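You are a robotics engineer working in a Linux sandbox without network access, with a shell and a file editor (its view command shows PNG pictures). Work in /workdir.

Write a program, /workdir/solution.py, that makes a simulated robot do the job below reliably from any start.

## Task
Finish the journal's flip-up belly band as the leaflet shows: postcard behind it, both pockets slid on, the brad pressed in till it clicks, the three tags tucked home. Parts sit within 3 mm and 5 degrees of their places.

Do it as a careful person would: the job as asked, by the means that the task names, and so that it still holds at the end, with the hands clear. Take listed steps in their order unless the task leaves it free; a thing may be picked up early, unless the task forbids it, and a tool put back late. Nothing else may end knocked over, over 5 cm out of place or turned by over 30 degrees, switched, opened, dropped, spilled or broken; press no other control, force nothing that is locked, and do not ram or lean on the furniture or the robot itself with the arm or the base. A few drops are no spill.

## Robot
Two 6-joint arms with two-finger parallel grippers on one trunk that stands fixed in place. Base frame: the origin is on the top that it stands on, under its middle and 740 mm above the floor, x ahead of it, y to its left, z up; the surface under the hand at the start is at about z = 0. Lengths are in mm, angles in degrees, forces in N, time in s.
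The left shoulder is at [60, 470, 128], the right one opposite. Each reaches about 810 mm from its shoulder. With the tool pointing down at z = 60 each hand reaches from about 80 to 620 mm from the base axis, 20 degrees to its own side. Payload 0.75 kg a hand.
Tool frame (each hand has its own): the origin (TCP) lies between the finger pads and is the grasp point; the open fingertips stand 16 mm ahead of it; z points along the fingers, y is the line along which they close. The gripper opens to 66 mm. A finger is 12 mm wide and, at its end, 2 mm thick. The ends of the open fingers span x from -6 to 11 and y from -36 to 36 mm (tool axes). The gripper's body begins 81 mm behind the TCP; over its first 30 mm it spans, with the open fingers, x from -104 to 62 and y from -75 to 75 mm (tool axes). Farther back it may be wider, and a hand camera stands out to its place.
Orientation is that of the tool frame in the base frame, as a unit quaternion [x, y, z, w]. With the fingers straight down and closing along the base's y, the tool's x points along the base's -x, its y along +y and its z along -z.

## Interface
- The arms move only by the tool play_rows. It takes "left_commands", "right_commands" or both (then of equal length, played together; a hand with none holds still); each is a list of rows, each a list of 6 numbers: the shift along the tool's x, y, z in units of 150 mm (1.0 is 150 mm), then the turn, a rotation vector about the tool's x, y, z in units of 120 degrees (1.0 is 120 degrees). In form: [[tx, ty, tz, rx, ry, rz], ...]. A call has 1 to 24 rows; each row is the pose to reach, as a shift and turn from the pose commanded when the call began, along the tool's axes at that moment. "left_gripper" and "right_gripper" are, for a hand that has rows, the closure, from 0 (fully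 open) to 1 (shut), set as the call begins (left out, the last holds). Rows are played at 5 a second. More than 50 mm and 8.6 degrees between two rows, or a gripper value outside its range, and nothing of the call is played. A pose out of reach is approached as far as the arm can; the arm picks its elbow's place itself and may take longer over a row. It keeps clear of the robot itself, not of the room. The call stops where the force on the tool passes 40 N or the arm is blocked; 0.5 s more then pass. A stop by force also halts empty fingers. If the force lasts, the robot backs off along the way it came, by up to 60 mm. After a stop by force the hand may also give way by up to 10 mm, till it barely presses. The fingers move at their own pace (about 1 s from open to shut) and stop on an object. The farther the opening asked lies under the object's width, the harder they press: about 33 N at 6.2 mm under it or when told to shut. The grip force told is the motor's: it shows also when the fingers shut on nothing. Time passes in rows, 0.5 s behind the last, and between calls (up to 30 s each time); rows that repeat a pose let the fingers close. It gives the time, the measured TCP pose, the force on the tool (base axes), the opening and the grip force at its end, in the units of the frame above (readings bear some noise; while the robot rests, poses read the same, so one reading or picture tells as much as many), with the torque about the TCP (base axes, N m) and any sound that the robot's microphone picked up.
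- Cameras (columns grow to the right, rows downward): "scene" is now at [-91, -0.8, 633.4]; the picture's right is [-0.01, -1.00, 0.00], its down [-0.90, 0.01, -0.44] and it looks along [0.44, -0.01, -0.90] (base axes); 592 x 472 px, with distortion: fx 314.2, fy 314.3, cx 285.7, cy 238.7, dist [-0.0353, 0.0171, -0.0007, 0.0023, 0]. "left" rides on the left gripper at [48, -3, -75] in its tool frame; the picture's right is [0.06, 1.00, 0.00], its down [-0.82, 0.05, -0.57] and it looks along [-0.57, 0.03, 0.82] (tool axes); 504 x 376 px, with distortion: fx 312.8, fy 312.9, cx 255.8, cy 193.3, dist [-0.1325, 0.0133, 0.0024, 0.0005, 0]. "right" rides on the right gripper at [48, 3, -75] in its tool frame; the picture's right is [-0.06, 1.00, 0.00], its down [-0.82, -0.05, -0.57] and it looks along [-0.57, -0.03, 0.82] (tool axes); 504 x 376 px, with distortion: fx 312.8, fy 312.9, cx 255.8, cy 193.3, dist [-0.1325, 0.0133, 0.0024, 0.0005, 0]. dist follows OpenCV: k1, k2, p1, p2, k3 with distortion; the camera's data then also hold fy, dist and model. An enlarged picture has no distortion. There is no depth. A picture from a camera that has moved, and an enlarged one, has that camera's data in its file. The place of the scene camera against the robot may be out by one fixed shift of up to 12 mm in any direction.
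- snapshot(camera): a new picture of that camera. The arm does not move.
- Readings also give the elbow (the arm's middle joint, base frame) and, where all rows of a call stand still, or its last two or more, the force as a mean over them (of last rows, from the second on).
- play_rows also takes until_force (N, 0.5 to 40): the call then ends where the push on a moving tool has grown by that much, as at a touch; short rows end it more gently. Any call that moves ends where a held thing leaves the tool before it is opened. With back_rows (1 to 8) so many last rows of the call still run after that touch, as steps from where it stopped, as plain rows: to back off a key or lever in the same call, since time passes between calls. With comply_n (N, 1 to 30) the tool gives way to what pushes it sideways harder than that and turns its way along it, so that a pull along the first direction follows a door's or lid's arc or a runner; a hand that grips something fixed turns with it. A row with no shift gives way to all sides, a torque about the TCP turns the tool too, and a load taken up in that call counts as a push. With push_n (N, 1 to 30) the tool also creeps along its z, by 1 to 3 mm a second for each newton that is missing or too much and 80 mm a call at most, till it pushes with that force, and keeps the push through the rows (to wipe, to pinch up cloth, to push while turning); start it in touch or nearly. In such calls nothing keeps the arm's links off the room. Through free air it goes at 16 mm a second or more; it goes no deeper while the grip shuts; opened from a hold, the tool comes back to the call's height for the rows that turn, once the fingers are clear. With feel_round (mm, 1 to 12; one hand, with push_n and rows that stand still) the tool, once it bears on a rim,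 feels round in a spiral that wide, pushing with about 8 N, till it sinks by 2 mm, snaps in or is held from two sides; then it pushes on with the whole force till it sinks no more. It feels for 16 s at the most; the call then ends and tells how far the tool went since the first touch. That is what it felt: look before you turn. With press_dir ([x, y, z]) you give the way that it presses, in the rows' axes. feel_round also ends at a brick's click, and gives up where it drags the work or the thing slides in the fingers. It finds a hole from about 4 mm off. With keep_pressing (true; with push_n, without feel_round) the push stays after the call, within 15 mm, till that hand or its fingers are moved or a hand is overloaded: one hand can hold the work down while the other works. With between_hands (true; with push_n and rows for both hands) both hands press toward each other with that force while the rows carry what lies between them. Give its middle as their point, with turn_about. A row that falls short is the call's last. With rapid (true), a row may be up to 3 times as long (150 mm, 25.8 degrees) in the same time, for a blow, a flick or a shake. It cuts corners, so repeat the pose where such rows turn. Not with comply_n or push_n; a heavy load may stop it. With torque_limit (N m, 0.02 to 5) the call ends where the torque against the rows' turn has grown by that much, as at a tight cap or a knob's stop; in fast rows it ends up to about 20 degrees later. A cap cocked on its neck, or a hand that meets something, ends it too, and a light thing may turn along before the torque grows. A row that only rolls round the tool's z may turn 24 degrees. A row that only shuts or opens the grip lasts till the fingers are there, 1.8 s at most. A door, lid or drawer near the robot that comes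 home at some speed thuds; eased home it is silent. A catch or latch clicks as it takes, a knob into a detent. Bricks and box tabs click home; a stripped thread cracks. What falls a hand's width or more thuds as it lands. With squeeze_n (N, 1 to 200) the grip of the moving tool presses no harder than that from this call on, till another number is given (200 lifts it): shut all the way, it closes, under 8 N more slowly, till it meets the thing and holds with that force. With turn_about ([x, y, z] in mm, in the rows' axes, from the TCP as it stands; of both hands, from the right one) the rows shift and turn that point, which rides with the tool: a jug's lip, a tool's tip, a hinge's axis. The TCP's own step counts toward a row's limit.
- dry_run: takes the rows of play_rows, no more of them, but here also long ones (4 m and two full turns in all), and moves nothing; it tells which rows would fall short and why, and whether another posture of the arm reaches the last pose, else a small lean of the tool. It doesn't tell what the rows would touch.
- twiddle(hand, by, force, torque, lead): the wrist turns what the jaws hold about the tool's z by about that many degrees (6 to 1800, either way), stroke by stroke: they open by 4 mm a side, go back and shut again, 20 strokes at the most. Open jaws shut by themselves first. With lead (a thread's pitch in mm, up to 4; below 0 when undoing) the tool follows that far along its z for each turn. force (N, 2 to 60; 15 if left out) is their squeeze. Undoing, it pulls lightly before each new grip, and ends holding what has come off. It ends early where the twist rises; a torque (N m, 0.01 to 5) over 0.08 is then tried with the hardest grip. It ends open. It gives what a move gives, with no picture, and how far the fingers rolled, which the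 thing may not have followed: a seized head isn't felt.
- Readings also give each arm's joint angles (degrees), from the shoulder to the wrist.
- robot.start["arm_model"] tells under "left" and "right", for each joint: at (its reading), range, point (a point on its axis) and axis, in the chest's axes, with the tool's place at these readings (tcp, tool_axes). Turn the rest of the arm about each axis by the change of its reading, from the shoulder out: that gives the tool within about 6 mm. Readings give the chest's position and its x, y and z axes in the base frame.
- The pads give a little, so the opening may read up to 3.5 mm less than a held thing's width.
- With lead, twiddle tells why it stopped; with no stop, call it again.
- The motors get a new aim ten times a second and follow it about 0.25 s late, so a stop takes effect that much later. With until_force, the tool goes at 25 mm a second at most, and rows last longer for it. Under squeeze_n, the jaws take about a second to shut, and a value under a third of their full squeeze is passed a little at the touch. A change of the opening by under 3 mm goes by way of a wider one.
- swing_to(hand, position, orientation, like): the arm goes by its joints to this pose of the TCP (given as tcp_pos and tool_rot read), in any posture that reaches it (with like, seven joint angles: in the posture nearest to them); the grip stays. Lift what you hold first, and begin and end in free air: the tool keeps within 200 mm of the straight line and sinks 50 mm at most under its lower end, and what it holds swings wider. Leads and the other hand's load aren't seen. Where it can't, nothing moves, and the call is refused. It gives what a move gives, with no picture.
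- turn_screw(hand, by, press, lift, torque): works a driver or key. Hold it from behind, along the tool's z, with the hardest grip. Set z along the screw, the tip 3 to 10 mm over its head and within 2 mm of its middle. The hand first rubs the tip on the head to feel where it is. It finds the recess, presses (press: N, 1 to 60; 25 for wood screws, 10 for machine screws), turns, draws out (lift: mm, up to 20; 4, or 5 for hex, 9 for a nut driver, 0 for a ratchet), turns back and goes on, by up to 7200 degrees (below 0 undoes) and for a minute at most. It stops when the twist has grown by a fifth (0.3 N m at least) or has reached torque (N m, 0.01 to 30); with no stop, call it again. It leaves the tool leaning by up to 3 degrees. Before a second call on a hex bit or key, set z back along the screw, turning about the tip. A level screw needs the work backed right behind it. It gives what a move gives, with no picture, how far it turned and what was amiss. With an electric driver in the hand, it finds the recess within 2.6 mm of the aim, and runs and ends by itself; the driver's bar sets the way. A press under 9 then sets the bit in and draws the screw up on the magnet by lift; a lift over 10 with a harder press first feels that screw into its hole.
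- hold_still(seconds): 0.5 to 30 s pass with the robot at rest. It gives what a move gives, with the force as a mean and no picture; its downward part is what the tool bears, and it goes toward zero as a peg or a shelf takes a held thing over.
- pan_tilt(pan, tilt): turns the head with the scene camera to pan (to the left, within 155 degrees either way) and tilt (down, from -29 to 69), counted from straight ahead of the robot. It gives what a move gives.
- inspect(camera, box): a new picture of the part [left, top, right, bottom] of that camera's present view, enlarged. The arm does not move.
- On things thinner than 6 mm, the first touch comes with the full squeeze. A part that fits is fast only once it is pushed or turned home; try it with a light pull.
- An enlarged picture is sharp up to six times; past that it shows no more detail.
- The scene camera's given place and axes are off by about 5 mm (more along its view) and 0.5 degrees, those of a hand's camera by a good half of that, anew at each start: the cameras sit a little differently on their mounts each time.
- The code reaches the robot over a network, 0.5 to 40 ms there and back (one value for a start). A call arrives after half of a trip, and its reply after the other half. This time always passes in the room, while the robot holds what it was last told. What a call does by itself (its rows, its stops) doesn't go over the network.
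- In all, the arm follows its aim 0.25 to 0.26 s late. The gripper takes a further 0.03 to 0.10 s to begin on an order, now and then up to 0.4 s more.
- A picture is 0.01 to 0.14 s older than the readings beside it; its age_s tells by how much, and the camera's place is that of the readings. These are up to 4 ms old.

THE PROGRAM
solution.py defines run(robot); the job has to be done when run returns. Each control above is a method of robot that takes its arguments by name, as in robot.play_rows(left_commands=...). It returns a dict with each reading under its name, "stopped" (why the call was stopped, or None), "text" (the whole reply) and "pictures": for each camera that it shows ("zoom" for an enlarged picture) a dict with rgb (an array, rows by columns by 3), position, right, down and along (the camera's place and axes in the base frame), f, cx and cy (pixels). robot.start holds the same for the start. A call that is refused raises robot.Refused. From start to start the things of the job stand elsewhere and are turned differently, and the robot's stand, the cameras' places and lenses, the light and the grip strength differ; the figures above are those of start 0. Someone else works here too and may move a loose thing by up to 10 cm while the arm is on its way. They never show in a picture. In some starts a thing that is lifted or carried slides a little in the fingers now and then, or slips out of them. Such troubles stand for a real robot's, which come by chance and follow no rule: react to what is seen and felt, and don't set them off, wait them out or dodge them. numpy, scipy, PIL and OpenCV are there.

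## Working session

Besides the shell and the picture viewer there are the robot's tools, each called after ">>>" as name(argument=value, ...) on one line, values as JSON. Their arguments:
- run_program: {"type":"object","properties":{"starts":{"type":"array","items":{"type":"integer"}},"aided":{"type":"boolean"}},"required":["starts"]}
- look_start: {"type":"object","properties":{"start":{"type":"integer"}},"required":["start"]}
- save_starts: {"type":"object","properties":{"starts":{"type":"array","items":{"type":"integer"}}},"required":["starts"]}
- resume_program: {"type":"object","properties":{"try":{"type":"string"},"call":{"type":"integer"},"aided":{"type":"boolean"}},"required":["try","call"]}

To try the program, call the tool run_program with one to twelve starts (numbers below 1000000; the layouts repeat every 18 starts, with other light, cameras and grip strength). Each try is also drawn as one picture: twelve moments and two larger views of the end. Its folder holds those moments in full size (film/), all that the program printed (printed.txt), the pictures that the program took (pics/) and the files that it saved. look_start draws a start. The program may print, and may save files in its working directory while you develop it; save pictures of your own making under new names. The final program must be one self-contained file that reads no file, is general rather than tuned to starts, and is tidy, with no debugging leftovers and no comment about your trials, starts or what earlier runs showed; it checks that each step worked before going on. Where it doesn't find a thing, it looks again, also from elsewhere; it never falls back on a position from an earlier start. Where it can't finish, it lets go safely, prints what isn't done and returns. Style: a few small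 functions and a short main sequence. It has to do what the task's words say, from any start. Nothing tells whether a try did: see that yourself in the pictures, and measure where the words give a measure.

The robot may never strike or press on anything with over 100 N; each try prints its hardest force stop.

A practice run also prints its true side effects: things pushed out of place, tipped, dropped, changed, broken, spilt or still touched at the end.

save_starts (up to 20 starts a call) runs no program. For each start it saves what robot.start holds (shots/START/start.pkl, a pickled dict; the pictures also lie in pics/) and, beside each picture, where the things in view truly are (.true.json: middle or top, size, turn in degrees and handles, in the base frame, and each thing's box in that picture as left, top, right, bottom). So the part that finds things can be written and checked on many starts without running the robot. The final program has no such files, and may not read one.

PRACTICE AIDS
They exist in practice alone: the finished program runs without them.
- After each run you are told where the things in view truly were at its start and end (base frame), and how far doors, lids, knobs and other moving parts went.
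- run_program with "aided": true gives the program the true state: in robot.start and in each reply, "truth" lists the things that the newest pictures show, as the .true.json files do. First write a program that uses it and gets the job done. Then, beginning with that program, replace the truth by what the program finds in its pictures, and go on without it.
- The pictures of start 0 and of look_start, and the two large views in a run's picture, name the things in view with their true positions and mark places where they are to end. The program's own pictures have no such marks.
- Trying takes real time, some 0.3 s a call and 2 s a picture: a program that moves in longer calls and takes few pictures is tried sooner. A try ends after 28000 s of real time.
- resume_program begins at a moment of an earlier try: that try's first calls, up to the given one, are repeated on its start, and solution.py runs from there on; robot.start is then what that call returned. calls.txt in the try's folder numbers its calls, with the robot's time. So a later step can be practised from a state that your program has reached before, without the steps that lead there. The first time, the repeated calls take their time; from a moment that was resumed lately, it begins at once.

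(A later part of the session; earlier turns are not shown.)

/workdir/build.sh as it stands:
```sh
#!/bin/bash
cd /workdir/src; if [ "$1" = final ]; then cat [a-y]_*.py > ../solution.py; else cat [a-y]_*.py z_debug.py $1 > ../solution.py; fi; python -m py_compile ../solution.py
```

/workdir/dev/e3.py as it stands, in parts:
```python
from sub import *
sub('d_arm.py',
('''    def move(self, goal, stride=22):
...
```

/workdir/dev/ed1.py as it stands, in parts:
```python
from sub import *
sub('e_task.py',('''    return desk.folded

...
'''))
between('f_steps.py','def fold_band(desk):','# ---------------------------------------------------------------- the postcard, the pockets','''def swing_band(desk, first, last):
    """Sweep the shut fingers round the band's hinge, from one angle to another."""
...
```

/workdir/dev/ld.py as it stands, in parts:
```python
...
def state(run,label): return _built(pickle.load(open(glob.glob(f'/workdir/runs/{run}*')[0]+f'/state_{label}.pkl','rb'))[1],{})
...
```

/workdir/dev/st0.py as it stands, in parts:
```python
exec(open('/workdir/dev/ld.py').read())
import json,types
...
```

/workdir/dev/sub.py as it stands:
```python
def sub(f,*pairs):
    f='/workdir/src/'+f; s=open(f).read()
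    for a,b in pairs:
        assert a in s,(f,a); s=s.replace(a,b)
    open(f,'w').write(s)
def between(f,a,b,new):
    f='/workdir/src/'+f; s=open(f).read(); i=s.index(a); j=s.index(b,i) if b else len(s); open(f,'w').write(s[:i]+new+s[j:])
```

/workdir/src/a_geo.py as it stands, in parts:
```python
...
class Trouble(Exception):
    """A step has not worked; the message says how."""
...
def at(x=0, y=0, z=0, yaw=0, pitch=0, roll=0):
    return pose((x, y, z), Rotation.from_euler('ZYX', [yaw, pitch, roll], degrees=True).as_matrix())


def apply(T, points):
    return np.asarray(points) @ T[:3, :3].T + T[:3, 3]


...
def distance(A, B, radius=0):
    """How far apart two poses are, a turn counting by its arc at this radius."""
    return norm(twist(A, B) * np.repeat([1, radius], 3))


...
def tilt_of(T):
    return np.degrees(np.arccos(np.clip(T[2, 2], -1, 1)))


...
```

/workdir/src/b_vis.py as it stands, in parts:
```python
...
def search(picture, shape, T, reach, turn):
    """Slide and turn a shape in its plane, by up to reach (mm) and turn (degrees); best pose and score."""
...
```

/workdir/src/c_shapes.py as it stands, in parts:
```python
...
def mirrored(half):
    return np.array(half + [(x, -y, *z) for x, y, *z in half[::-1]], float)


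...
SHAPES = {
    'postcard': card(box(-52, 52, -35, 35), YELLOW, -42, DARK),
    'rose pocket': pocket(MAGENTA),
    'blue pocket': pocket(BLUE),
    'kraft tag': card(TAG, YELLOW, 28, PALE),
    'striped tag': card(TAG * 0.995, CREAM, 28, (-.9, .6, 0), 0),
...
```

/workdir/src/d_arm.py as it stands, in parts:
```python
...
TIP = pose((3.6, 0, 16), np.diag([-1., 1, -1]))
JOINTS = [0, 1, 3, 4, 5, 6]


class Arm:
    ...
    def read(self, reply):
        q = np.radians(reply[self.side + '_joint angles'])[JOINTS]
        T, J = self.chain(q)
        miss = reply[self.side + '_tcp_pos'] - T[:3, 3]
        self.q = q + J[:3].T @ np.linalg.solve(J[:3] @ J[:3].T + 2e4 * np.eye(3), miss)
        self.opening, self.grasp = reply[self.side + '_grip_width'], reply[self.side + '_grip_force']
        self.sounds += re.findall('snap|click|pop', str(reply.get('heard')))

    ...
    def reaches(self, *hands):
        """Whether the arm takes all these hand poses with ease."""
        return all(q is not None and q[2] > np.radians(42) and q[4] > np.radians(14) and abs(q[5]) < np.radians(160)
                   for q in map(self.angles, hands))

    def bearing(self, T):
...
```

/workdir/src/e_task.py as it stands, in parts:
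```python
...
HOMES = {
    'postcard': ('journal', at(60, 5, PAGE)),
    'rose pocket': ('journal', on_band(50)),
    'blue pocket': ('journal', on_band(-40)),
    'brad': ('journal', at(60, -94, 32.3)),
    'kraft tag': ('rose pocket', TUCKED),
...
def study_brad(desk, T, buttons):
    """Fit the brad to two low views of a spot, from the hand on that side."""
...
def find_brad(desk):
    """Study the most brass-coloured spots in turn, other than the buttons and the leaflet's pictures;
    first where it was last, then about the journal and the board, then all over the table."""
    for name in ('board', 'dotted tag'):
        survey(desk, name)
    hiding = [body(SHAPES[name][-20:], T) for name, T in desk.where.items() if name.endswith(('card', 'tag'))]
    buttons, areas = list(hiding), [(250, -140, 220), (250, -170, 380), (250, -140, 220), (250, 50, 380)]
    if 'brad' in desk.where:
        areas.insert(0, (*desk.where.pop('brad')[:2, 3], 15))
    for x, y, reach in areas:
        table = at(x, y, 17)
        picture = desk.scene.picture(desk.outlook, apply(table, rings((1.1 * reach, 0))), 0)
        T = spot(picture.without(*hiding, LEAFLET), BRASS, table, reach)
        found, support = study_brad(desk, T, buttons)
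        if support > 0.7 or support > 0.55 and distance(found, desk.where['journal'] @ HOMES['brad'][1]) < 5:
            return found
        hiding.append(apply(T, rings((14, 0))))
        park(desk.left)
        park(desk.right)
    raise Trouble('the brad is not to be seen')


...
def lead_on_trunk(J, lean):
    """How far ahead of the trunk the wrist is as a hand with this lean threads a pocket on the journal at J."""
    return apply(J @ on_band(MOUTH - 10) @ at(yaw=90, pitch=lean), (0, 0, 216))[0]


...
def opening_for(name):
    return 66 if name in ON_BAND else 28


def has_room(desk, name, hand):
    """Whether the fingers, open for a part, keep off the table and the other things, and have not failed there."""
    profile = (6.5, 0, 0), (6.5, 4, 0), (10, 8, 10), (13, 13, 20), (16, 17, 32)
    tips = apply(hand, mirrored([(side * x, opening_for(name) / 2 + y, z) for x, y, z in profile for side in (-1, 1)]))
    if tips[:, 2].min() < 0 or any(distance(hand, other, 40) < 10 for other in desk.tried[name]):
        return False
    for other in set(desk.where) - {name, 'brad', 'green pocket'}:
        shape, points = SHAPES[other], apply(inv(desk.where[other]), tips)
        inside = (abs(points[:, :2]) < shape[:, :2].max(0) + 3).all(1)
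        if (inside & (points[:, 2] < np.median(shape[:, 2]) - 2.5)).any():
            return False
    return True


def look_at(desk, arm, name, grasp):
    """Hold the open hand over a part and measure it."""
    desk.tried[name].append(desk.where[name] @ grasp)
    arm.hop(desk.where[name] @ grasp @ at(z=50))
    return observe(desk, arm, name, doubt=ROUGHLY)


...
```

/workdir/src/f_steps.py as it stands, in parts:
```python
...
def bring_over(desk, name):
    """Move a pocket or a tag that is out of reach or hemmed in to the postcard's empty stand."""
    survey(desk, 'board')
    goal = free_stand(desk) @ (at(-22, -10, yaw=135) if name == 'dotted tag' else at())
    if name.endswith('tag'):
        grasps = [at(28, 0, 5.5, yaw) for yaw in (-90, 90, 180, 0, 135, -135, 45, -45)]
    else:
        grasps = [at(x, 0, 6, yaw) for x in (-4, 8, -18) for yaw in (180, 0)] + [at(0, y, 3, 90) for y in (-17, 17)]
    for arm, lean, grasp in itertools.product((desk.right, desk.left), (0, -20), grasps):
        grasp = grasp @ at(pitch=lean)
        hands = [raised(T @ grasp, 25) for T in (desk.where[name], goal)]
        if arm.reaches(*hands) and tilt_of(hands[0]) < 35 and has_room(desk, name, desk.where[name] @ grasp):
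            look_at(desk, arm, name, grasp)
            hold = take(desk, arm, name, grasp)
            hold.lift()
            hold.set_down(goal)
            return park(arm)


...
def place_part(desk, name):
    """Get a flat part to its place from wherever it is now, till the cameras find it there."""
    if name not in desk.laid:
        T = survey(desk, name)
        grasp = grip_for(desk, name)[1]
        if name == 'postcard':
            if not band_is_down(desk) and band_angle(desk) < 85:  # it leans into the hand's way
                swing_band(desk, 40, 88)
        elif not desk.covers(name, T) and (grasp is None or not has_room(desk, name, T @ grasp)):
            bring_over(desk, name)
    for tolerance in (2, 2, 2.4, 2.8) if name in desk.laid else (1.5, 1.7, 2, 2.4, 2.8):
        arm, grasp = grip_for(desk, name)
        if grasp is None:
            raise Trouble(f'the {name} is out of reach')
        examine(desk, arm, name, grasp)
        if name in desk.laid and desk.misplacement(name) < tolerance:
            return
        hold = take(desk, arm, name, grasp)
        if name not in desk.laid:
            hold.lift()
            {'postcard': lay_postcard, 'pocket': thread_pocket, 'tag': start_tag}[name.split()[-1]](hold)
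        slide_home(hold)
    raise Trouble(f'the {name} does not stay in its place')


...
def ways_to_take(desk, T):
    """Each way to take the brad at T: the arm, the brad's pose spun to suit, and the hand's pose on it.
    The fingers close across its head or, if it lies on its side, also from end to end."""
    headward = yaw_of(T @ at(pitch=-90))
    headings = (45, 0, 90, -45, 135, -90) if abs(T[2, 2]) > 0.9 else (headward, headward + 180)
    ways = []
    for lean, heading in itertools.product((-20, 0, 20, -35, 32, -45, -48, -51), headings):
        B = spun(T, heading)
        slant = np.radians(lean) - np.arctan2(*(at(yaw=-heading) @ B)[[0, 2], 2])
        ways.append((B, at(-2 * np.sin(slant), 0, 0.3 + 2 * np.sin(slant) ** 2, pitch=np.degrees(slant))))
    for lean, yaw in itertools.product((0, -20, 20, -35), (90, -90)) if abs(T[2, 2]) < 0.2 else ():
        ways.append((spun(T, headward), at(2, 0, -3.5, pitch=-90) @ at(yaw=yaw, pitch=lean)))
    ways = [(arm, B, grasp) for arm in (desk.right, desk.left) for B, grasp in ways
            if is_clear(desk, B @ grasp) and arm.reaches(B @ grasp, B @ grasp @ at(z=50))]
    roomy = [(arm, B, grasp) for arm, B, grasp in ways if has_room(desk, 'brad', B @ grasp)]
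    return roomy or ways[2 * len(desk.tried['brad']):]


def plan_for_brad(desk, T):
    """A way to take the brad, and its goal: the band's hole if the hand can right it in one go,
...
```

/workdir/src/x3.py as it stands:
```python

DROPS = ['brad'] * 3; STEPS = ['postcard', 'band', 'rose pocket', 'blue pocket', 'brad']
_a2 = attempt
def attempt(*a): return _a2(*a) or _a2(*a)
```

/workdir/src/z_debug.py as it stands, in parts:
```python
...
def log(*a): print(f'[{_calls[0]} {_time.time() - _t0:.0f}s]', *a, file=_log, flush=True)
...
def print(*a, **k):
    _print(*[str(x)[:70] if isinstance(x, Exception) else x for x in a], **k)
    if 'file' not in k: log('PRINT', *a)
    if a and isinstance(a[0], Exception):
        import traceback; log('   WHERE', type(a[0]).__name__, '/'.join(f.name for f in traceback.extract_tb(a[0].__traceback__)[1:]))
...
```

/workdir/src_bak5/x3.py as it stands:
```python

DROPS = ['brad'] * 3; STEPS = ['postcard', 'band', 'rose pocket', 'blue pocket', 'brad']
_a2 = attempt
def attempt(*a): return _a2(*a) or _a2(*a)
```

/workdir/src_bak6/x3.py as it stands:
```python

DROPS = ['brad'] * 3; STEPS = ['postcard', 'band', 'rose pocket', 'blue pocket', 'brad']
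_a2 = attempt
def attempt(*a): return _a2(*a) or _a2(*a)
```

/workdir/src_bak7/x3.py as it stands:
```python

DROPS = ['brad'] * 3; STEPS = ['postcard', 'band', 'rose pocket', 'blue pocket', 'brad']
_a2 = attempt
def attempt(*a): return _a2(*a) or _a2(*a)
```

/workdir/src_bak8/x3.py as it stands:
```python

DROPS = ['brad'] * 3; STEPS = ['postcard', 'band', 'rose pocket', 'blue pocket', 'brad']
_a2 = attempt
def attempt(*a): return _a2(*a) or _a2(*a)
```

```bash
cd /workdir/dev; cat sub.py; cat > e61.py <<'EOF'
from sub import *
sub('d_arm.py', ('''        """Whether the arm takes all these hand poses with ease."""
        return all(q is not None and q[2] > np.radians(42) and q[4] > np.radians(14) and abs(q[5]) < np.radians(160)
                   for q in map(self.angles, hands))
''', '''        """Whether the arm takes all these hand poses with ease, and clear of the trunk."""
        links = np.linspace(self.points[0], [apply(hand, WRIST) for hand in hands], 50)
        return norm(links[..., :2], axis=2).min() > 72 and all(
            q is not None and q[2] > np.radians(42) and q[4] > np.radians(14) and abs(q[5]) < np.radians(160)
            for q in map(self.angles, hands))
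'''), ('''JOINTS = [0, 1, 3, 4, 5, 6]
''', '''WRIST = 0, 0, 216
JOINTS = [0, 1, 3, 4, 5, 6]
'''))
sub('e_task.py', ("pitch=lean), (0, 0, 216))[0]", "pitch=lean), WRIST)[0]"),
('''    for x, y, reach in areas:
        table = at(x, y, 17)''', '''    best = None, 0.52
    for x, y, reach in areas:
        table = at(x, y, 17)'''),
('''        found, support = study_brad(desk, T, buttons)
        if support > 0.7 or support > 0.55 and distance(found, desk.where['journal'] @ HOMES['brad'][1]) < 5:
            return found
''', '''        best = max(best, study_brad(desk, T, buttons), key=lambda found: found[1])
        if best[1] > 0.68:
            break
'''),
('''    raise Trouble('the brad is not to be seen')
''', '''    if best[0] is None:
        raise Trouble('the brad is not to be seen')
    return best[0]
'''))
between('e_task.py', 'def has_room(', 'def look_at(', '''def crowding(desk, name, hand):
    """How far the fingers, open for a part, would reach into the table or another thing (mm); 0 if they have room."""
    if any(distance(hand, other, 40) < 10 for other in desk.tried[name]):
        return np.inf
    profile = (6.5, 0, 0), (6.5, 4, 0), (10, 8, 10), (13, 13, 20), (16, 17, 32)
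    tips = apply(hand, mirrored([(side * x, opening_for(name) / 2 + y, z) for x, y, z in profile for side in (-1, 1)]))
    depths = [0, -tips[:, 2].min()]
    for other in set(desk.where) - {name, 'brad', 'green pocket'}:
        shape, points = SHAPES[other], apply(inv(desk.where[other]), tips)
        for top in set(shape[:, 2]):
            corners = shape[shape[:, 2] == top, :2]
            low, high = points[:, :2] - corners.min(0) + 3, np.r_[corners.max(0) + 3, top - 2.5] - points
            depths.append(np.c_[low, high].min(1).max())
    return max(depths)


''')
sub('f_steps.py', ("< 35 and has_room(desk, name, desk.where[name] @ grasp):", "< 35 and not crowding(desk, name, desk.where[name] @ grasp):"),
("(grasp is None or not has_room(desk, name, T @ grasp))", "(grasp is None or crowding(desk, name, T @ grasp))"),
('''    roomy = [(arm, B, grasp) for arm, B, grasp in ways if has_room(desk, 'brad', B @ grasp)]
    return roomy or ways[2 * len(desk.tried['brad']):]
''', '''    depths = [crowding(desk, 'brad', B @ grasp) for _, B, grasp in ways]
    return [way for way, depth in zip(ways, depths) if depth <= 1.3 * min(depths)]
'''))
EOF
python e61.py; cd ..; ./build.sh; grep -n "has_room" -r src; cat dev/ld.py
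```

```text
def sub(f,*pairs):
    f='/workdir/src/'+f; s=open(f).read()
    for a,b in pairs:
        assert a in s,(f,a); s=s.replace(a,b)
    open(f,'w').write(s)
def between(f,a,b,new):
    f='/workdir/src/'+f; s=open(f).read(); i=s.index(a); j=s.index(b,i) if b else len(s); open(f,'w').write(s[:i]+new+s[j:])
exec(open('/workdir/dev/t.py').read())
for f in ('d_arm','e_task','f_steps'): exec(open(f'/workdir/src/{f}.py').read())
def _built(o, memo):
    if isinstance(o, tuple) and o and isinstance(o[0], str) and o[0].startswith('#'):
        if o[0] == '#robot': return None
        if o[0] == '#ref': return memo[o[1]]
        x = memo[o[2]] = object.__new__(globals()[o[1]])
        for k, v in o[3].items(): setattr(x, k, _built(v, memo))
        return x
    return o
def state(run,label): return _built(pickle.load(open(glob.glob(f'/workdir/runs/{run}*')[0]+f'/state_{label}.pkl','rb'))[1],{})
def views(f):
    d=pickle.load(open(f,'rb')); ps=[]
    for x in d['pics']:
        p=Picture(x,x['camera']); p.rgb=x['rgb']; m=np.unpackbits(x['mask'])[:p.log.size//3].reshape(p.log.shape[:2])>0; p.log[m]=np.nan; ps.append(p)
    return ps,d['spots']
```

```bash
cd /workdir; cat > dev/plan2.py <<'EOF'
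exec(open('/workdir/dev/ld.py').read())
import re,sys,time
def desc(T): return np.r_[T[:3, 3], Rotation.from_matrix(T[:3, :3]).as_euler('ZYX', degrees=True)].round().astype(int).tolist()
for f in sorted(glob.glob('/workdir/runs/0[56]*/log.txt')):
    run=f.split('/')[3]
    if run[:3] not in sys.argv[1:]: continue
    try: desk=state(run,'rose2')
    except Exception as e: continue
    seen=set()
    for l in open(f):
        m=re.search(r'BRAD 2 sup ([\d.]+) \(array\(\[([^\]]*)\]\), (\d+), (-?\d+)',l)
        if m: last=m
        if 'PLAN' in l:
            p=eval(last[2]); T=at(*p,int(last[4]),int(last[3])) if int(last[3])>5 else at(*p)
            old=re.sub(r' +',' ',l.split('PLAN')[1].strip().replace('.',''))
            key=tuple(np.round(np.array(p)/10))
            if key in seen: continue
            seen.add(key); desk.tried=collections.defaultdict(list)
            try:
                r=plan_for_brad(desk,T); new=(r[0].side,desc(r[1]@r[2])[3:5],desc(r[3]@r[2])[3:5],round(tilt_of(r[3])),round(crowding(desk,'brad',r[1]@r[2]),1))
            except Trouble as e: new=e
            o=[int(x) for x in re.findall(r'-?\d+',old)]
            if isinstance(new,Exception) or abs(o[4]-new[1][1])>3 or o[12]!=new[3] or new[4]>0 or (abs(o[9]-new[2][0])>5 and int(last[3])>20):
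                print(run,p,last[3],last[4],'|',o[3:5],o[9:11],o[12],'|',new)
EOF
time python dev/plan2.py 050 051 052 053 054 055 057 061
```

```text
057_start187 (140.3, -220.9, 16.5) 179 -8 | [45, 32] [-45, -48] 100 | ('right', [136, -48], [135, 41], 90, 0)
057_start187 (124.1, -3.5, 11.0) 91 -5 | [175, -20] [135, -19] 90 | ('right', [-5, 0], [-45, -1], 90, np.float64(3.2))
057_start188 (11.4, -220.1, 8.3) 91 -30 | [-30, 32] [-17, -59] 0 | ('right', [-30, 32], [28, -59], 0, 0)
057_start188 (13.2, -226.3, 8.2) 91 -30 | [-30, 32] [-17, -59] 0 | ('right', [-30, 32], [28, -59], 0, 0)
061_start205 (189.8, -238.4, 17.2) 92 -16 | [164, -48] [-50, 44] 0 | ('right', [-16, -20], [-45, -22], 90, 0)
real	1m53.183s
user	1m53.023s
sys	0m0.211s
```

```bash
cd /workdir; ./build.sh x3.py
```

```text
(no output)
```

>>> run_program(starts=[216,217,218,219,220,221,222,223,224,225,226,227], aided=true)

```text
start 216: the program ran to its end; ended at 583 s after 508 calls; force stops 0; side effects: none; picture: runs/062_start216/film.png
truly, at the start (base frame, mm): open journal middle [281.0, 88.0, 14.0], turned -102.0 degrees; fern postcard middle [219.0, -160.0, 20.0], turned -95.0 degrees; rose pocket middle [383.0, -143.0, 20.0], turned -95.0 degrees; blue pocket middle [303.0, -136.0, 20.0], turned -95.0 degrees; kraft button tag middle [388.0, -249.0, 20.0], turned -95.0 degrees; striped button tag middle [330.0, -244.0, 20.0], turned -95.0 degrees; dotted button tag middle [273.0, -239.0, 20.0], turned -95.0 degrees; brass brad middle [200.0, -258.0, 20.0], turned -95.0 degrees; belly band middle [382.0, 5.0, 132.0], turned to 97.0 degrees (shut 0.0, open 150.0); belly band leaflet middle [571.0, 194.0, 133.0], turned -93.0 degrees; ephemera board middle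 [298.0, -196.0, 10.0], turned -95.0 degrees
truly, at the end (base frame, mm): open journal middle [282.0, 89.0, 14.0], turned -102.0 degrees; fern postcard middle [273.0, 29.0, 27.0], turned -102.0 degrees; rose pocket middle [318.0, 20.0, 29.0], turned -102.0 degrees; blue pocket middle [230.0, 38.0, 29.0], turned -102.0 degrees; kraft button tag middle [388.0, -249.0, 20.0], turned -95.0 degrees; striped button tag middle [330.0, -245.0, 20.0], turned -95.0 degrees; dotted button tag middle [272.0, -240.0, 20.0], turned -95.0 degrees; brass brad middle [177.0, 50.0, 29.0], turned -111.0 degrees; pink toddler t-shirt middle [338.0, 555.0, 23.0]; ephemera board middle [298.0, -197.0, 10.0], turned -95.0 degrees; belly band middle [268.0, 31.0, 28.0], turned to -0.0 degrees (shut 0.0, open 150.0)
truly, parts that move: belly band turns from 0 (shut) to 150 (open) degrees: 97 at the start, -0 to 97 on the way, -0 at the end
the right arm was stopped (stopped in row 15 (right hand): the held th
DROP brad at 0.45
DROP brad at 0.77
The belly band is finished.
END fern 0.6,-1.3,0,0; rose 0.0,-0.4,0,0; blue 0.7,-0.3,0,0; brass -0.0,-0.6,0,0; kraft -; striped -; dotted - calls 507

start 217: the program ran to its end; ended at 706 s after 579 calls; force stops 0; side effects: none; picture: runs/062_start217/film.png
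truly, at the start (base frame, mm): open journal middle [245.0, 65.0, 14.0], turned -91.0 degrees; fern postcard middle [168.0, -175.0, 20.0], turned -90.0 degrees; rose pocket middle [330.0, -145.0, 20.0], turned -90.0 degrees; blue pocket middle [250.0, -145.0, 20.0], turned -90.0 degrees; kraft button tag middle [344.0, -250.0, 20.0], turned -90.0 degrees; striped button tag middle [286.0, -250.0, 20.0], turned -90.0 degrees; dotted button tag middle [228.0, -250.0, 20.0], turned -90.0 degrees; brass brad middle [157.0, -275.0, 20.0], turned -90.0 degrees; belly band middle [361.0, 4.0, 132.0], turned to 97.0 degrees (shut 0.0, open 150.0); belly band leaflet middle [507.0, 172.0, 133.0], turned -91.0 degrees; ephemera board middle [250.0, -205.0, 10.0], turned -90.0 degrees
truly, at the end (base frame, mm): open journal middle [246.0, 67.0, 14.0], turned -91.0 degrees; fern postcard middle [251.0, 7.0, 27.0], turned -91.0 degrees; rose pocket middle [295.0, 6.0, 29.0], turned -91.0 degrees; blue pocket middle [205.0, 8.0, 29.0], turned -91.0 degrees; kraft button tag middle [343.0, -250.0, 20.0], turned -90.0 degrees; striped button tag middle [286.0, -250.0, 20.0], turned -90.0 degrees; dotted button tag middle [228.0, -250.0, 20.0], turned -90.0 degrees; brass brad middle [151.0, 8.0, 29.0], turned 17.0 degrees; pink toddler t-shirt middle [288.0, 555.0, 23.0]; ephemera board middle [249.0, -205.0, 10.0], turned -90.0 degrees; belly band leaflet middle [507.0, 172.0, 133.0], turned -91.0 degrees
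truly, parts that move: belly band turns from 0 (shut) to 150 (open) degrees: 97 at the start, -0 to 97 on the way, -0 at the end
DROP brad at 0.62
DROP brad at 0.22
DROP brad at 0.32
The belly band is finished.
END fern -0.1,1.0,0,0; rose 0.1,0.1,0,0; blue -0.3,0.0,0,0; brass 0.6,0.0,0,0; kraft -; striped -; dotted - calls 578

start 218: the program ran to its end; ended at 663 s after 541 calls; force stops 0; side effects: none; picture: runs/062_start218/film.png
truly, at the start (base frame, mm): open journal middle [214.0, 77.0, 14.0], turned -106.0 degrees; fern postcard middle [168.0, -175.0, 20.0], turned -90.0 degrees; rose pocket middle [330.0, -145.0, 20.0], turned -90.0 degrees; blue pocket middle [250.0, -145.0, 20.0], turned -90.0 degrees; kraft button tag middle [344.0, -250.0, 20.0], turned -90.0 degrees; striped button tag middle [286.0, -250.0, 20.0], turned -90.0 degrees; dotted button tag middle [228.0, -250.0, 20.0], turned -90.0 degrees; brass brad middle [157.0, -275.0, 20.0], turned -90.0 degrees; belly band middle [309.0, -14.0, 132.0], turned to 97.0 degrees (shut 0.0, open 150.0); belly band leaflet middle [522.0, 237.0, 133.0], turned -88.0 degrees; ephemera board middle [250.0, -205.0, 10.0], turned -90.0 degrees
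truly, at the end (base frame, mm): open journal middle [256.0, 58.0, 14.0], turned -105.0 degrees; fern postcard middle [245.0, -2.0, 27.0], turned -105.0 degrees; rose pocket middle [288.0, -13.0, 29.0], turned -105.0 degrees; blue pocket middle [201.0, 11.0, 29.0], turned -106.0 degrees; kraft button tag middle [344.0, -250.0, 20.0], turned -90.0 degrees; striped button tag middle [286.0, -251.0, 20.0], turned -90.0 degrees; dotted button tag middle [228.0, -251.0, 20.0], turned -90.0 degrees; brass brad middle [149.0, 25.0, 29.0], turned 1.0 degrees; pink toddler t-shirt middle [288.0, 555.0, 23.0]; ephemera board middle [250.0, -206.0, 10.0], turned -90.0 degrees; belly band leaflet middle [522.0, 237.0, 133.0], turned -88.0 degrees
truly, parts that move: belly band turns from 0 (shut) to 150 (open) degrees: 97 at the start, -0 to 107.4 on the way, -0 at the end
DROP brad at 0.37
DROP brad at 0.27
DROP brad at 0.69
The belly band is finished.
END fern 0.8,-0.1,0,0; rose 0.3,-0.7,0,0; blue -0.4,-1.0,0,-1; brass -0.4,-0.8,0,0; kraft -; striped -; dotted - calls 540

start 219: the program ran to its end; ended at 797 s after 644 calls; force stops 0; side effects: none; picture: runs/062_start219/film.png
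truly, at the start (base frame, mm): open journal middle [274.0, 80.0, 14.0], turned -85.0 degrees; fern postcard middle [219.0, -150.0, 20.0], turned -90.0 degrees; rose pocket middle [381.0, -120.0, 20.0], turned -90.0 degrees; blue pocket middle [301.0, -120.0, 20.0], turned -90.0 degrees; kraft button tag middle [395.0, -225.0, 20.0], turned -90.0 degrees; striped button tag middle [337.0, -225.0, 20.0], turned -90.0 degrees; dotted button tag middle [279.0, -225.0, 20.0], turned -90.0 degrees; brass brad middle [232.0, -266.0, 19.0], turned -118.0 degrees; belly band middle [395.0, 30.0, 132.0], turned to 97.0 degrees (shut 0.0, open 150.0); ephemera board middle [301.0, -180.0, 10.0], turned -90.0 degrees; belly band leaflet middle [554.0, 190.0, 133.0], turned -90.0 degrees
truly, at the end (base frame, mm): open journal middle [275.0, 73.0, 14.0], turned -85.0 degrees; fern postcard middle [286.0, 13.0, 27.0], turned -85.0 degrees; rose pocket middle [329.0, 17.0, 29.0], turned -85.0 degrees; blue pocket middle [240.0, 9.0, 29.0], turned -85.0 degrees; kraft button tag middle [395.0, -225.0, 20.0], turned -90.0 degrees; striped button tag middle [337.0, -225.0, 20.0], turned -90.0 degrees; dotted button tag middle [280.0, -224.0, 20.0], turned -88.0 degrees; brass brad middle [186.0, 5.0, 29.0], turned 24.0 degrees; pink toddler t-shirt middle [338.0, 555.0, 23.0]; ephemera board middle [301.0, -180.0, 10.0], turned -90.0 degrees; belly band leaflet middle [554.0, 190.0, 133.0], turned -90.0 degrees
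truly, parts that move: belly band turns from 0 (shut) to 150 (open) degrees: 97 at the start, -0 to 100.2 on the way, -0 at the end
DROP brad at 0.06
the brad is not where it was
DROP brad at 0.63
DROP brad at 0.12
The belly band is finished.
END fern 0.7,0.7,0,0; rose 0.5,-1.1,0,0; blue 0.7,-0.4,0,0; brass -0.0,-0.6,0,0; kraft -; striped -; dotted - calls 643

start 220: the program ran to its end; ended at 723 s after 580 calls; force stops 0; side effects: none; picture: runs/062_start220/film.png
truly, at the start (base frame, mm): open journal middle [248.0, 86.0, 14.0], turned -93.0 degrees; fern postcard middle [175.0, -188.0, 20.0], turned -85.0 degrees; rose pocket middle [334.0, -145.0, 20.0], turned -85.0 degrees; blue pocket middle [254.0, -152.0, 20.0], turned -85.0 degrees; kraft button tag middle [357.0, -248.0, 20.0], turned -85.0 degrees; striped button tag middle [299.0, -253.0, 20.0], turned -85.0 degrees; dotted button tag middle [241.0, -258.0, 20.0], turned -85.0 degrees; brass brad middle [172.0, -289.0, 20.0], turned -85.0 degrees; belly band middle [361.0, 19.0, 132.0], turned to 97.0 degrees (shut 0.0, open 150.0); ephemera board middle [259.0, -211.0, 10.0], turned -85.0 degrees; belly band leaflet middle [501.0, 211.0, 133.0], turned -93.0 degrees
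truly, at the end (base frame, mm): open journal middle [249.0, 87.0, 14.0], turned -94.0 degrees; fern postcard middle [250.0, 27.0, 27.0], turned -93.0 degrees; rose pocket middle [296.0, 24.0, 29.0], turned -94.0 degrees; blue pocket middle [206.0, 31.0, 29.0], turned -94.0 degrees; kraft button tag middle [357.0, -248.0, 20.0], turned -85.0 degrees; striped button tag middle [299.0, -253.0, 20.0], turned -85.0 degrees; dotted button tag middle [242.0, -258.0, 20.0], turned -85.0 degrees; brass brad middle [152.0, 34.0, 29.0], turned 123.0 degrees; pink toddler t-shirt middle [288.0, 555.0, 23.0]; ephemera board middle [260.0, -211.0, 10.0], turned -85.0 degrees; belly band leaflet middle [501.0, 211.0, 133.0], turned -93.0 degrees; belly band middle [244.0, 28.0, 28.0], turned to -0.0 degrees (shut 0.0, open 150.0)
truly, parts that move: belly band turns from 0 (shut) to 150 (open) degrees: 97 at the start, -0 to 97 on the way, -0 at the end
DROP brad at 0.58
DROP brad at 0.14
DROP brad at 0.47
The belly band is finished.
END fern -0.2,0.2,0,1; rose -0.4,1.3,0,0; blue -1.1,1.0,0,0; brass -0.4,0.9,0,0; kraft -; striped -; dotted - calls 579

start 221: the program ran to its end; ended at 784 s after 631 calls; force stops 0; side effects: none; picture: runs/062_start221/film.png
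truly, at the start (base frame, mm): open journal middle [219.0, 80.0, 14.0], turned -98.0 degrees; fern postcard middle [175.0, -182.0, 20.0], turned -88.0 degrees; rose pocket middle [336.0, -147.0, 20.0], turned -88.0 degrees; blue pocket middle [256.0, -149.0, 20.0], turned -88.0 degrees; kraft button tag middle [353.0, -251.0, 20.0], turned -88.0 degrees; striped button tag middle [295.0, -253.0, 20.0], turned -88.0 degrees; dotted button tag middle [237.0, -255.0, 20.0], turned -88.0 degrees; brass brad middle [167.0, -282.0, 20.0], turned -88.0 degrees; belly band middle [326.0, 4.0, 132.0], turned to 97.0 degrees (shut 0.0, open 150.0); ephemera board middle [258.0, -209.0, 10.0], turned -88.0 degrees; belly band leaflet middle [502.0, 241.0, 133.0], turned -88.0 degrees
truly, at the end (base frame, mm): open journal middle [249.0, 73.0, 14.0], turned -98.0 degrees; fern postcard middle [247.0, 13.0, 27.0], turned -97.0 degrees; rose pocket middle [291.0, 7.0, 29.0], turned -97.0 degrees; blue pocket middle [201.0, 19.0, 29.0], turned -98.0 degrees; kraft button tag middle [355.0, -251.0, 20.0], turned -88.0 degrees; striped button tag middle [297.0, -253.0, 20.0], turned -88.0 degrees; dotted button tag middle [239.0, -256.0, 20.0], turned -88.0 degrees; brass brad middle [148.0, 26.0, 29.0], turned -133.0 degrees; pink toddler t-shirt middle [288.0, 555.0, 23.0]; ephemera board middle [259.0, -210.0, 10.0], turned -88.0 degrees; belly band leaflet middle [502.0, 241.0, 133.0], turned -88.0 degrees
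truly, parts that move: belly band turns from 0 (shut) to 150 (open) degrees: 97 at the start, -0 to 100.1 on the way, -0 at the end
DROP brad at 0.08
DROP brad at 0.53
DROP brad at 0.24
The belly band is finished.
END fern -0.3,1.4,0,1; rose -0.5,0.8,0,1; blue 0.2,-0.0,0,0; brass 0.6,0.5,0,0; kraft -; striped -; dotted - calls 630

start 222: the program ran to its end; ended at 904 s after 745 calls; force stops 0; side effects: none; picture: runs/062_start222/film.png
truly, at the start (base frame, mm): open journal middle [245.0, 72.0, 14.0], turned -99.0 degrees; fern postcard middle [168.0, -175.0, 20.0], turned -90.0 degrees; rose pocket middle [330.0, -145.0, 20.0], turned -90.0 degrees; blue pocket middle [250.0, -145.0, 20.0], turned -90.0 degrees; kraft button tag middle [344.0, -250.0, 20.0], turned -90.0 degrees; striped button tag middle [286.0, -250.0, 20.0], turned -90.0 degrees; dotted button tag middle [228.0, -250.0, 20.0], turned -90.0 degrees; brass brad middle [157.0, -275.0, 20.0], turned -90.0 degrees; belly band middle [350.0, -6.0, 132.0], turned to 97.0 degrees (shut 0.0, open 150.0); ephemera board middle [250.0, -205.0, 10.0], turned -90.0 degrees; belly band leaflet middle [498.0, 220.0, 133.0], turned -91.0 degrees
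truly, at the end (base frame, mm): open journal middle [338.0, 94.0, 14.0], turned -87.0 degrees; fern postcard middle [411.0, 34.0, 27.0], turned -86.0 degrees; rose pocket middle [391.0, 38.0, 29.0], turned -87.0 degrees; blue pocket middle [301.0, 32.0, 29.0], turned -87.0 degrees; kraft button tag middle [344.0, -250.0, 20.0], turned -90.0 degrees; striped button tag middle [285.0, -249.0, 20.0], turned -90.0 degrees; dotted button tag middle [228.0, -249.0, 20.0], turned -90.0 degrees; brass brad middle [247.0, 29.0, 29.0], turned -85.0 degrees; pink toddler t-shirt middle [288.0, 556.0, 23.0]; ephemera board middle [250.0, -204.0, 10.0], turned -90.0 degrees; belly band leaflet middle [542.0, 231.0, 133.0], turned -87.0 degrees
truly, parts that move: belly band turns from 0 (shut) to 150 (open) degrees: 97 at the start, -0 to 98.2 on the way, -0 at the end
the right camera does not show the fingertips
the right hand has met something
the right hand has met something
DROP brad at 0.30
DROP brad at 0.26
DROP brad at 0.72
The belly band is finished.
END fern -; rose -1.3,-0.0,0,0; blue -0.0,-0.2,0,0; brass 0.1,-0.3,0,0; kraft -; striped -; dotted - calls 744

start 223: the program ran to its end; ended at 887 s after 696 calls; force stops 0; side effects: none; picture: runs/062_start223/film.png
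truly, at the start (base frame, mm): open journal middle [223.0, 71.0, 14.0], turned -95.0 degrees; fern postcard middle [168.0, -175.0, 20.0], turned -90.0 degrees; rose pocket middle [330.0, -145.0, 20.0], turned -90.0 degrees; blue pocket middle [250.0, -145.0, 20.0], turned -90.0 degrees; kraft button tag middle [344.0, -250.0, 20.0], turned -90.0 degrees; striped button tag middle [286.0, -250.0, 20.0], turned -90.0 degrees; dotted button tag middle [228.0, -250.0, 20.0], turned -90.0 degrees; brass brad middle [142.0, -238.0, 19.0], turned 175.0 degrees; belly band middle [335.0, 1.0, 132.0], turned to 97.0 degrees (shut 0.0, open 150.0); ephemera board middle [250.0, -205.0, 10.0], turned -90.0 degrees; belly band leaflet middle [504.0, 215.0, 133.0], turned -90.0 degrees
truly, at the end (base frame, mm): open journal middle [252.0, 68.0, 14.0], turned -95.0 degrees; fern postcard middle [253.0, 8.0, 27.0], turned -95.0 degrees; rose pocket middle [297.0, 4.0, 29.0], turned -95.0 degrees; blue pocket middle [208.0, 12.0, 29.0], turned -95.0 degrees; kraft button tag middle [344.0, -250.0, 20.0], turned -90.0 degrees; striped button tag middle [286.0, -250.0, 20.0], turned -90.0 degrees; dotted button tag middle [228.0, -250.0, 20.0], turned -90.0 degrees; brass brad middle [153.0, 17.0, 29.0], turned -167.0 degrees; pink toddler t-shirt middle [288.0, 556.0, 23.0]; ephemera board middle [250.0, -205.0, 10.0], turned -90.0 degrees; belly band leaflet middle [504.0, 215.0, 133.0], turned -90.0 degrees
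truly, parts that move: belly band turns from 0 (shut) to 150 (open) degrees: 97 at the start, -0 to 103.7 on the way, -0 at the end
DROP brad at 0.64
DROP brad at 0.14
DROP brad at 0.18
The belly band is finished.
END fern -0.3,1.2,0,0; rose -0.2,0.4,0,0; blue -0.4,1.0,0,0; brass -0.6,-0.2,0,0; kraft -; striped -; dotted - calls 695

start 224: the program ran to its end; ended at 748 s after 611 calls; force stops 0; side effects: none; picture: runs/062_start224/film.png
truly, at the start (base frame, mm): open journal middle [247.0, 94.0, 14.0], turned -61.0 degrees; fern postcard middle [181.0, -182.0, 20.0], turned -88.0 degrees; rose pocket middle [341.0, -146.0, 20.0], turned -88.0 degrees; blue pocket middle [262.0, -149.0, 20.0], turned -88.0 degrees; kraft button tag middle [359.0, -250.0, 20.0], turned -88.0 degrees; striped button tag middle [301.0, -253.0, 20.0], turned -88.0 degrees; dotted button tag middle [243.0, -255.0, 20.0], turned -88.0 degrees; brass brad middle [173.0, -282.0, 20.0], turned -88.0 degrees; belly band middle [378.0, 98.0, 132.0], turned to 97.0 degrees (shut 0.0, open 150.0); ephemera board middle [264.0, -209.0, 10.0], turned -88.0 degrees; belly band leaflet middle [525.0, 260.0, 133.0], turned -90.0 degrees
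truly, at the end (base frame, mm): open journal middle [254.0, 85.0, 14.0], turned -61.0 degrees; fern postcard middle [287.0, 35.0, 27.0], turned -61.0 degrees; rose pocket middle [326.0, 56.0, 29.0], turned -61.0 degrees; blue pocket middle [247.0, 13.0, 29.0], turned -61.0 degrees; kraft button tag middle [360.0, -250.0, 20.0], turned -88.0 degrees; striped button tag middle [302.0, -252.0, 20.0], turned -88.0 degrees; dotted button tag middle [244.0, -255.0, 20.0], turned -88.0 degrees; brass brad middle [200.0, -13.0, 29.0], turned -6.0 degrees; pink toddler t-shirt middle [288.0, 556.0, 23.0]; ephemera board middle [264.0, -209.0, 10.0], turned -88.0 degrees; belly band leaflet middle [525.0, 260.0, 133.0], turned -90.0 degrees; belly band middle [282.0, 32.0, 28.0], turned to -0.0 degrees (shut 0.0, open 150.0)
truly, parts that move: belly band turns from 0 (shut) to 150 (open) degrees: 97 at the start, -0 to 99 on the way, -0 at the end
DROP brad at 0.21
DROP brad at 0.39
DROP brad at 0.31
the right arm was stopped (out of reach)
The belly band is finished.
END fern -0.3,-0.4,0,0; rose 0.3,-1.1,0,0; blue -0.4,-1.0,0,0; brass -0.5,-0.7,0,0; kraft -; striped -; dotted - calls 610

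start 225: the program ran to its end; ended at 1720 s after 1010 calls; force stops 0; side effects: none; picture: runs/062_start225/film.png
truly, at the start (base frame, mm): open journal middle [237.0, 58.0, 14.0], turned -97.0 degrees; fern postcard middle [168.0, -175.0, 20.0], turned -90.0 degrees; rose pocket middle [330.0, -145.0, 20.0], turned -90.0 degrees; blue pocket middle [250.0, -145.0, 20.0], turned -90.0 degrees; kraft button tag middle [344.0, -250.0, 20.0], turned -90.0 degrees; striped button tag middle [286.0, -250.0, 20.0], turned -90.0 degrees; dotted button tag middle [228.0, -250.0, 20.0], turned -90.0 degrees; brass brad middle [139.0, -260.0, 20.0], turned 69.0 degrees; belly band middle [345.0, -16.0, 132.0], turned to 97.0 degrees (shut 0.0, open 150.0); belly band leaflet middle [519.0, 190.0, 133.0], turned -86.0 degrees; ephemera board middle [250.0, -205.0, 10.0], turned -90.0 degrees
truly, at the end (base frame, mm): open journal middle [256.0, 96.0, 14.0], turned -98.0 degrees; fern postcard middle [253.0, 36.0, 27.0], turned -98.0 degrees; rose pocket middle [297.0, 30.0, 29.0], turned -98.0 degrees; blue pocket middle [208.0, 42.0, 29.0], turned -98.0 degrees; kraft button tag middle [344.0, -250.0, 20.0], turned -90.0 degrees; striped button tag middle [286.0, -250.0, 20.0], turned -90.0 degrees; dotted button tag middle [228.0, -250.0, 20.0], turned -90.0 degrees; brass brad middle [117.0, 34.0, 8.0], turned 85.0 degrees; pink toddler t-shirt middle [288.0, 555.0, 23.0]; ephemera board middle [250.0, -205.0, 10.0], turned -90.0 degrees; belly band leaflet middle [519.0, 190.0, 133.0], turned -86.0 degrees; belly band middle [247.0, 37.0, 28.0], turned to -0.0 degrees (shut 0.0, open 150.0)
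truly, parts that move: belly band turns from 0 (shut) to 150 (open) degrees: 97 at the start, -0 to 113.5 on the way, -0 at the end
the journal has been moved
DROP brad at 0.78
DROP brad at 0.33
the brad is not to be seen
the brad is not to be seen
the brad is not to be seen
the brad is not to be seen
the brad is not to be seen
the brad is not to be seen
the brad is not to be seen
the brad is not to be seen
the brad is not to be seen
the brad is not to be seen
Not done: brad
END fern -0.2,0.4,0,0; rose -0.3,-0.2,0,0; blue 0.2,-0.0,0,0; brass -; kraft -; striped -; dotted - calls 1009

start 226: the program ran to its end; ended at 861 s after 711 calls; force stops 0; side effects: none; picture: runs/062_start226/film.png
truly, at the start (base frame, mm): open journal middle [217.0, 77.0, 14.0], turned -98.0 degrees; fern postcard middle [168.0, -175.0, 20.0], turned -90.0 degrees; rose pocket middle [330.0, -145.0, 20.0], turned -90.0 degrees; blue pocket middle [250.0, -145.0, 20.0], turned -90.0 degrees; kraft button tag middle [344.0, -250.0, 20.0], turned -90.0 degrees; striped button tag middle [286.0, -250.0, 20.0], turned -90.0 degrees; dotted button tag middle [228.0, -250.0, 20.0], turned -90.0 degrees; brass brad middle [182.0, -258.0, 19.0], turned 65.0 degrees; pink toddler t-shirt middle [288.0, 555.0, 23.0]; belly band leaflet middle [501.0, 240.0, 133.0], turned -82.0 degrees; ephemera board middle [250.0, -205.0, 10.0], turned -90.0 degrees; belly band middle [324.0, 1.0, 132.0], turned to 97.0 degrees (shut 0.0, open 150.0)
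truly, at the end (base frame, mm): open journal middle [258.0, 71.0, 14.0], turned -98.0 degrees; fern postcard middle [254.0, 11.0, 27.0], turned -98.0 degrees; rose pocket middle [299.0, 5.0, 29.0], turned -99.0 degrees; blue pocket middle [210.0, 18.0, 29.0], turned -98.0 degrees; kraft button tag middle [344.0, -250.0, 20.0], turned -90.0 degrees; striped button tag middle [286.0, -250.0, 20.0], turned -90.0 degrees; dotted button tag middle [228.0, -250.0, 20.0], turned -90.0 degrees; brass brad middle [157.0, 26.0, 29.0], turned 89.0 degrees; pink toddler t-shirt middle [288.0, 555.0, 23.0]; ephemera board middle [251.0, -205.0, 10.0], turned -90.0 degrees; belly band leaflet middle [501.0, 240.0, 133.0], turned -82.0 degrees
truly, parts that move: belly band turns from 0 (shut) to 150 (open) degrees: 97 at the start, -0 to 98.6 on the way, -0 at the end
DROP brad at 0.75
DROP brad at 0.46
DROP brad at 0.60
The belly band is finished.
END fern -0.0,-0.6,0,0; rose -0.3,-0.2,0,-1; blue -0.8,-0.2,0,0; brass -1.4,0.2,0,0; kraft -; striped -; dotted - calls 710

start 227: the program ran to its end; ended at 1376 s after 1092 calls; force stops 0; side effects: none; picture: runs/062_start227/film.png
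truly, at the start (base frame, mm): open journal middle [234.0, 56.0, 14.0], turned -85.0 degrees; fern postcard middle [181.0, -174.0, 20.0], turned -92.0 degrees; rose pocket middle [344.0, -149.0, 20.0], turned -92.0 degrees; blue pocket middle [264.0, -146.0, 20.0], turned -92.0 degrees; kraft button tag middle [355.0, -255.0, 20.0], turned -92.0 degrees; striped button tag middle [297.0, -253.0, 20.0], turned -92.0 degrees; dotted button tag middle [239.0, -251.0, 20.0], turned -92.0 degrees; brass brad middle [167.0, -273.0, 20.0], turned -92.0 degrees; belly band middle [355.0, 6.0, 132.0], turned to 97.0 degrees (shut 0.0, open 150.0); ephemera board middle [262.0, -206.0, 10.0], turned -92.0 degrees; belly band leaflet middle [519.0, 227.0, 133.0], turned -92.0 degrees
truly, at the end (base frame, mm): open journal middle [246.0, 57.0, 14.0], turned -85.0 degrees; fern postcard middle [256.0, -2.0, 27.0], turned -84.0 degrees; rose pocket middle [301.0, 1.0, 29.0], turned -85.0 degrees; blue pocket middle [212.0, -7.0, 29.0], turned -85.0 degrees; kraft button tag middle [354.0, -255.0, 20.0], turned -92.0 degrees; striped button tag middle [296.0, -252.0, 20.0], turned -92.0 degrees; dotted button tag middle [238.0, -250.0, 20.0], turned -92.0 degrees; brass brad middle [158.0, -12.0, 29.0], turned -91.0 degrees; pink toddler t-shirt middle [288.0, 555.0, 23.0]; ephemera board middle [262.0, -206.0, 10.0], turned -92.0 degrees; belly band leaflet middle [519.0, 227.0, 133.0], turned -92.0 degrees
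truly, parts that move: belly band turns from 0 (shut) to 150 (open) degrees: 97 at the start, -0 to 97.7 on the way, -0 at the end
the right arm was stopped (stopped in row 5 (right hand): the held thi
the right arm was stopped (stopped in row 2 (right hand): the held thi
the right arm was stopped (stopped in row 9 (right hand): the held thi
DROP brad at 0.63
DROP brad at 0.34
the fingers do not get down to the brad
the brad is not where it was
the brad is not where it was
the brad is not where it was
the brad is not where it was
the brad sits badly in the fingers
DROP brad at 0.32
the journal is not where it was
the journal is not where it was
The belly band is finished.
END fern -0.4,-0.2,0,1; rose 0.6,-0.1,0,0; blue 0.8,0.6,0,0; brass 1.1,0.3,0,0; kraft -; striped -; dotted - calls 1091
```

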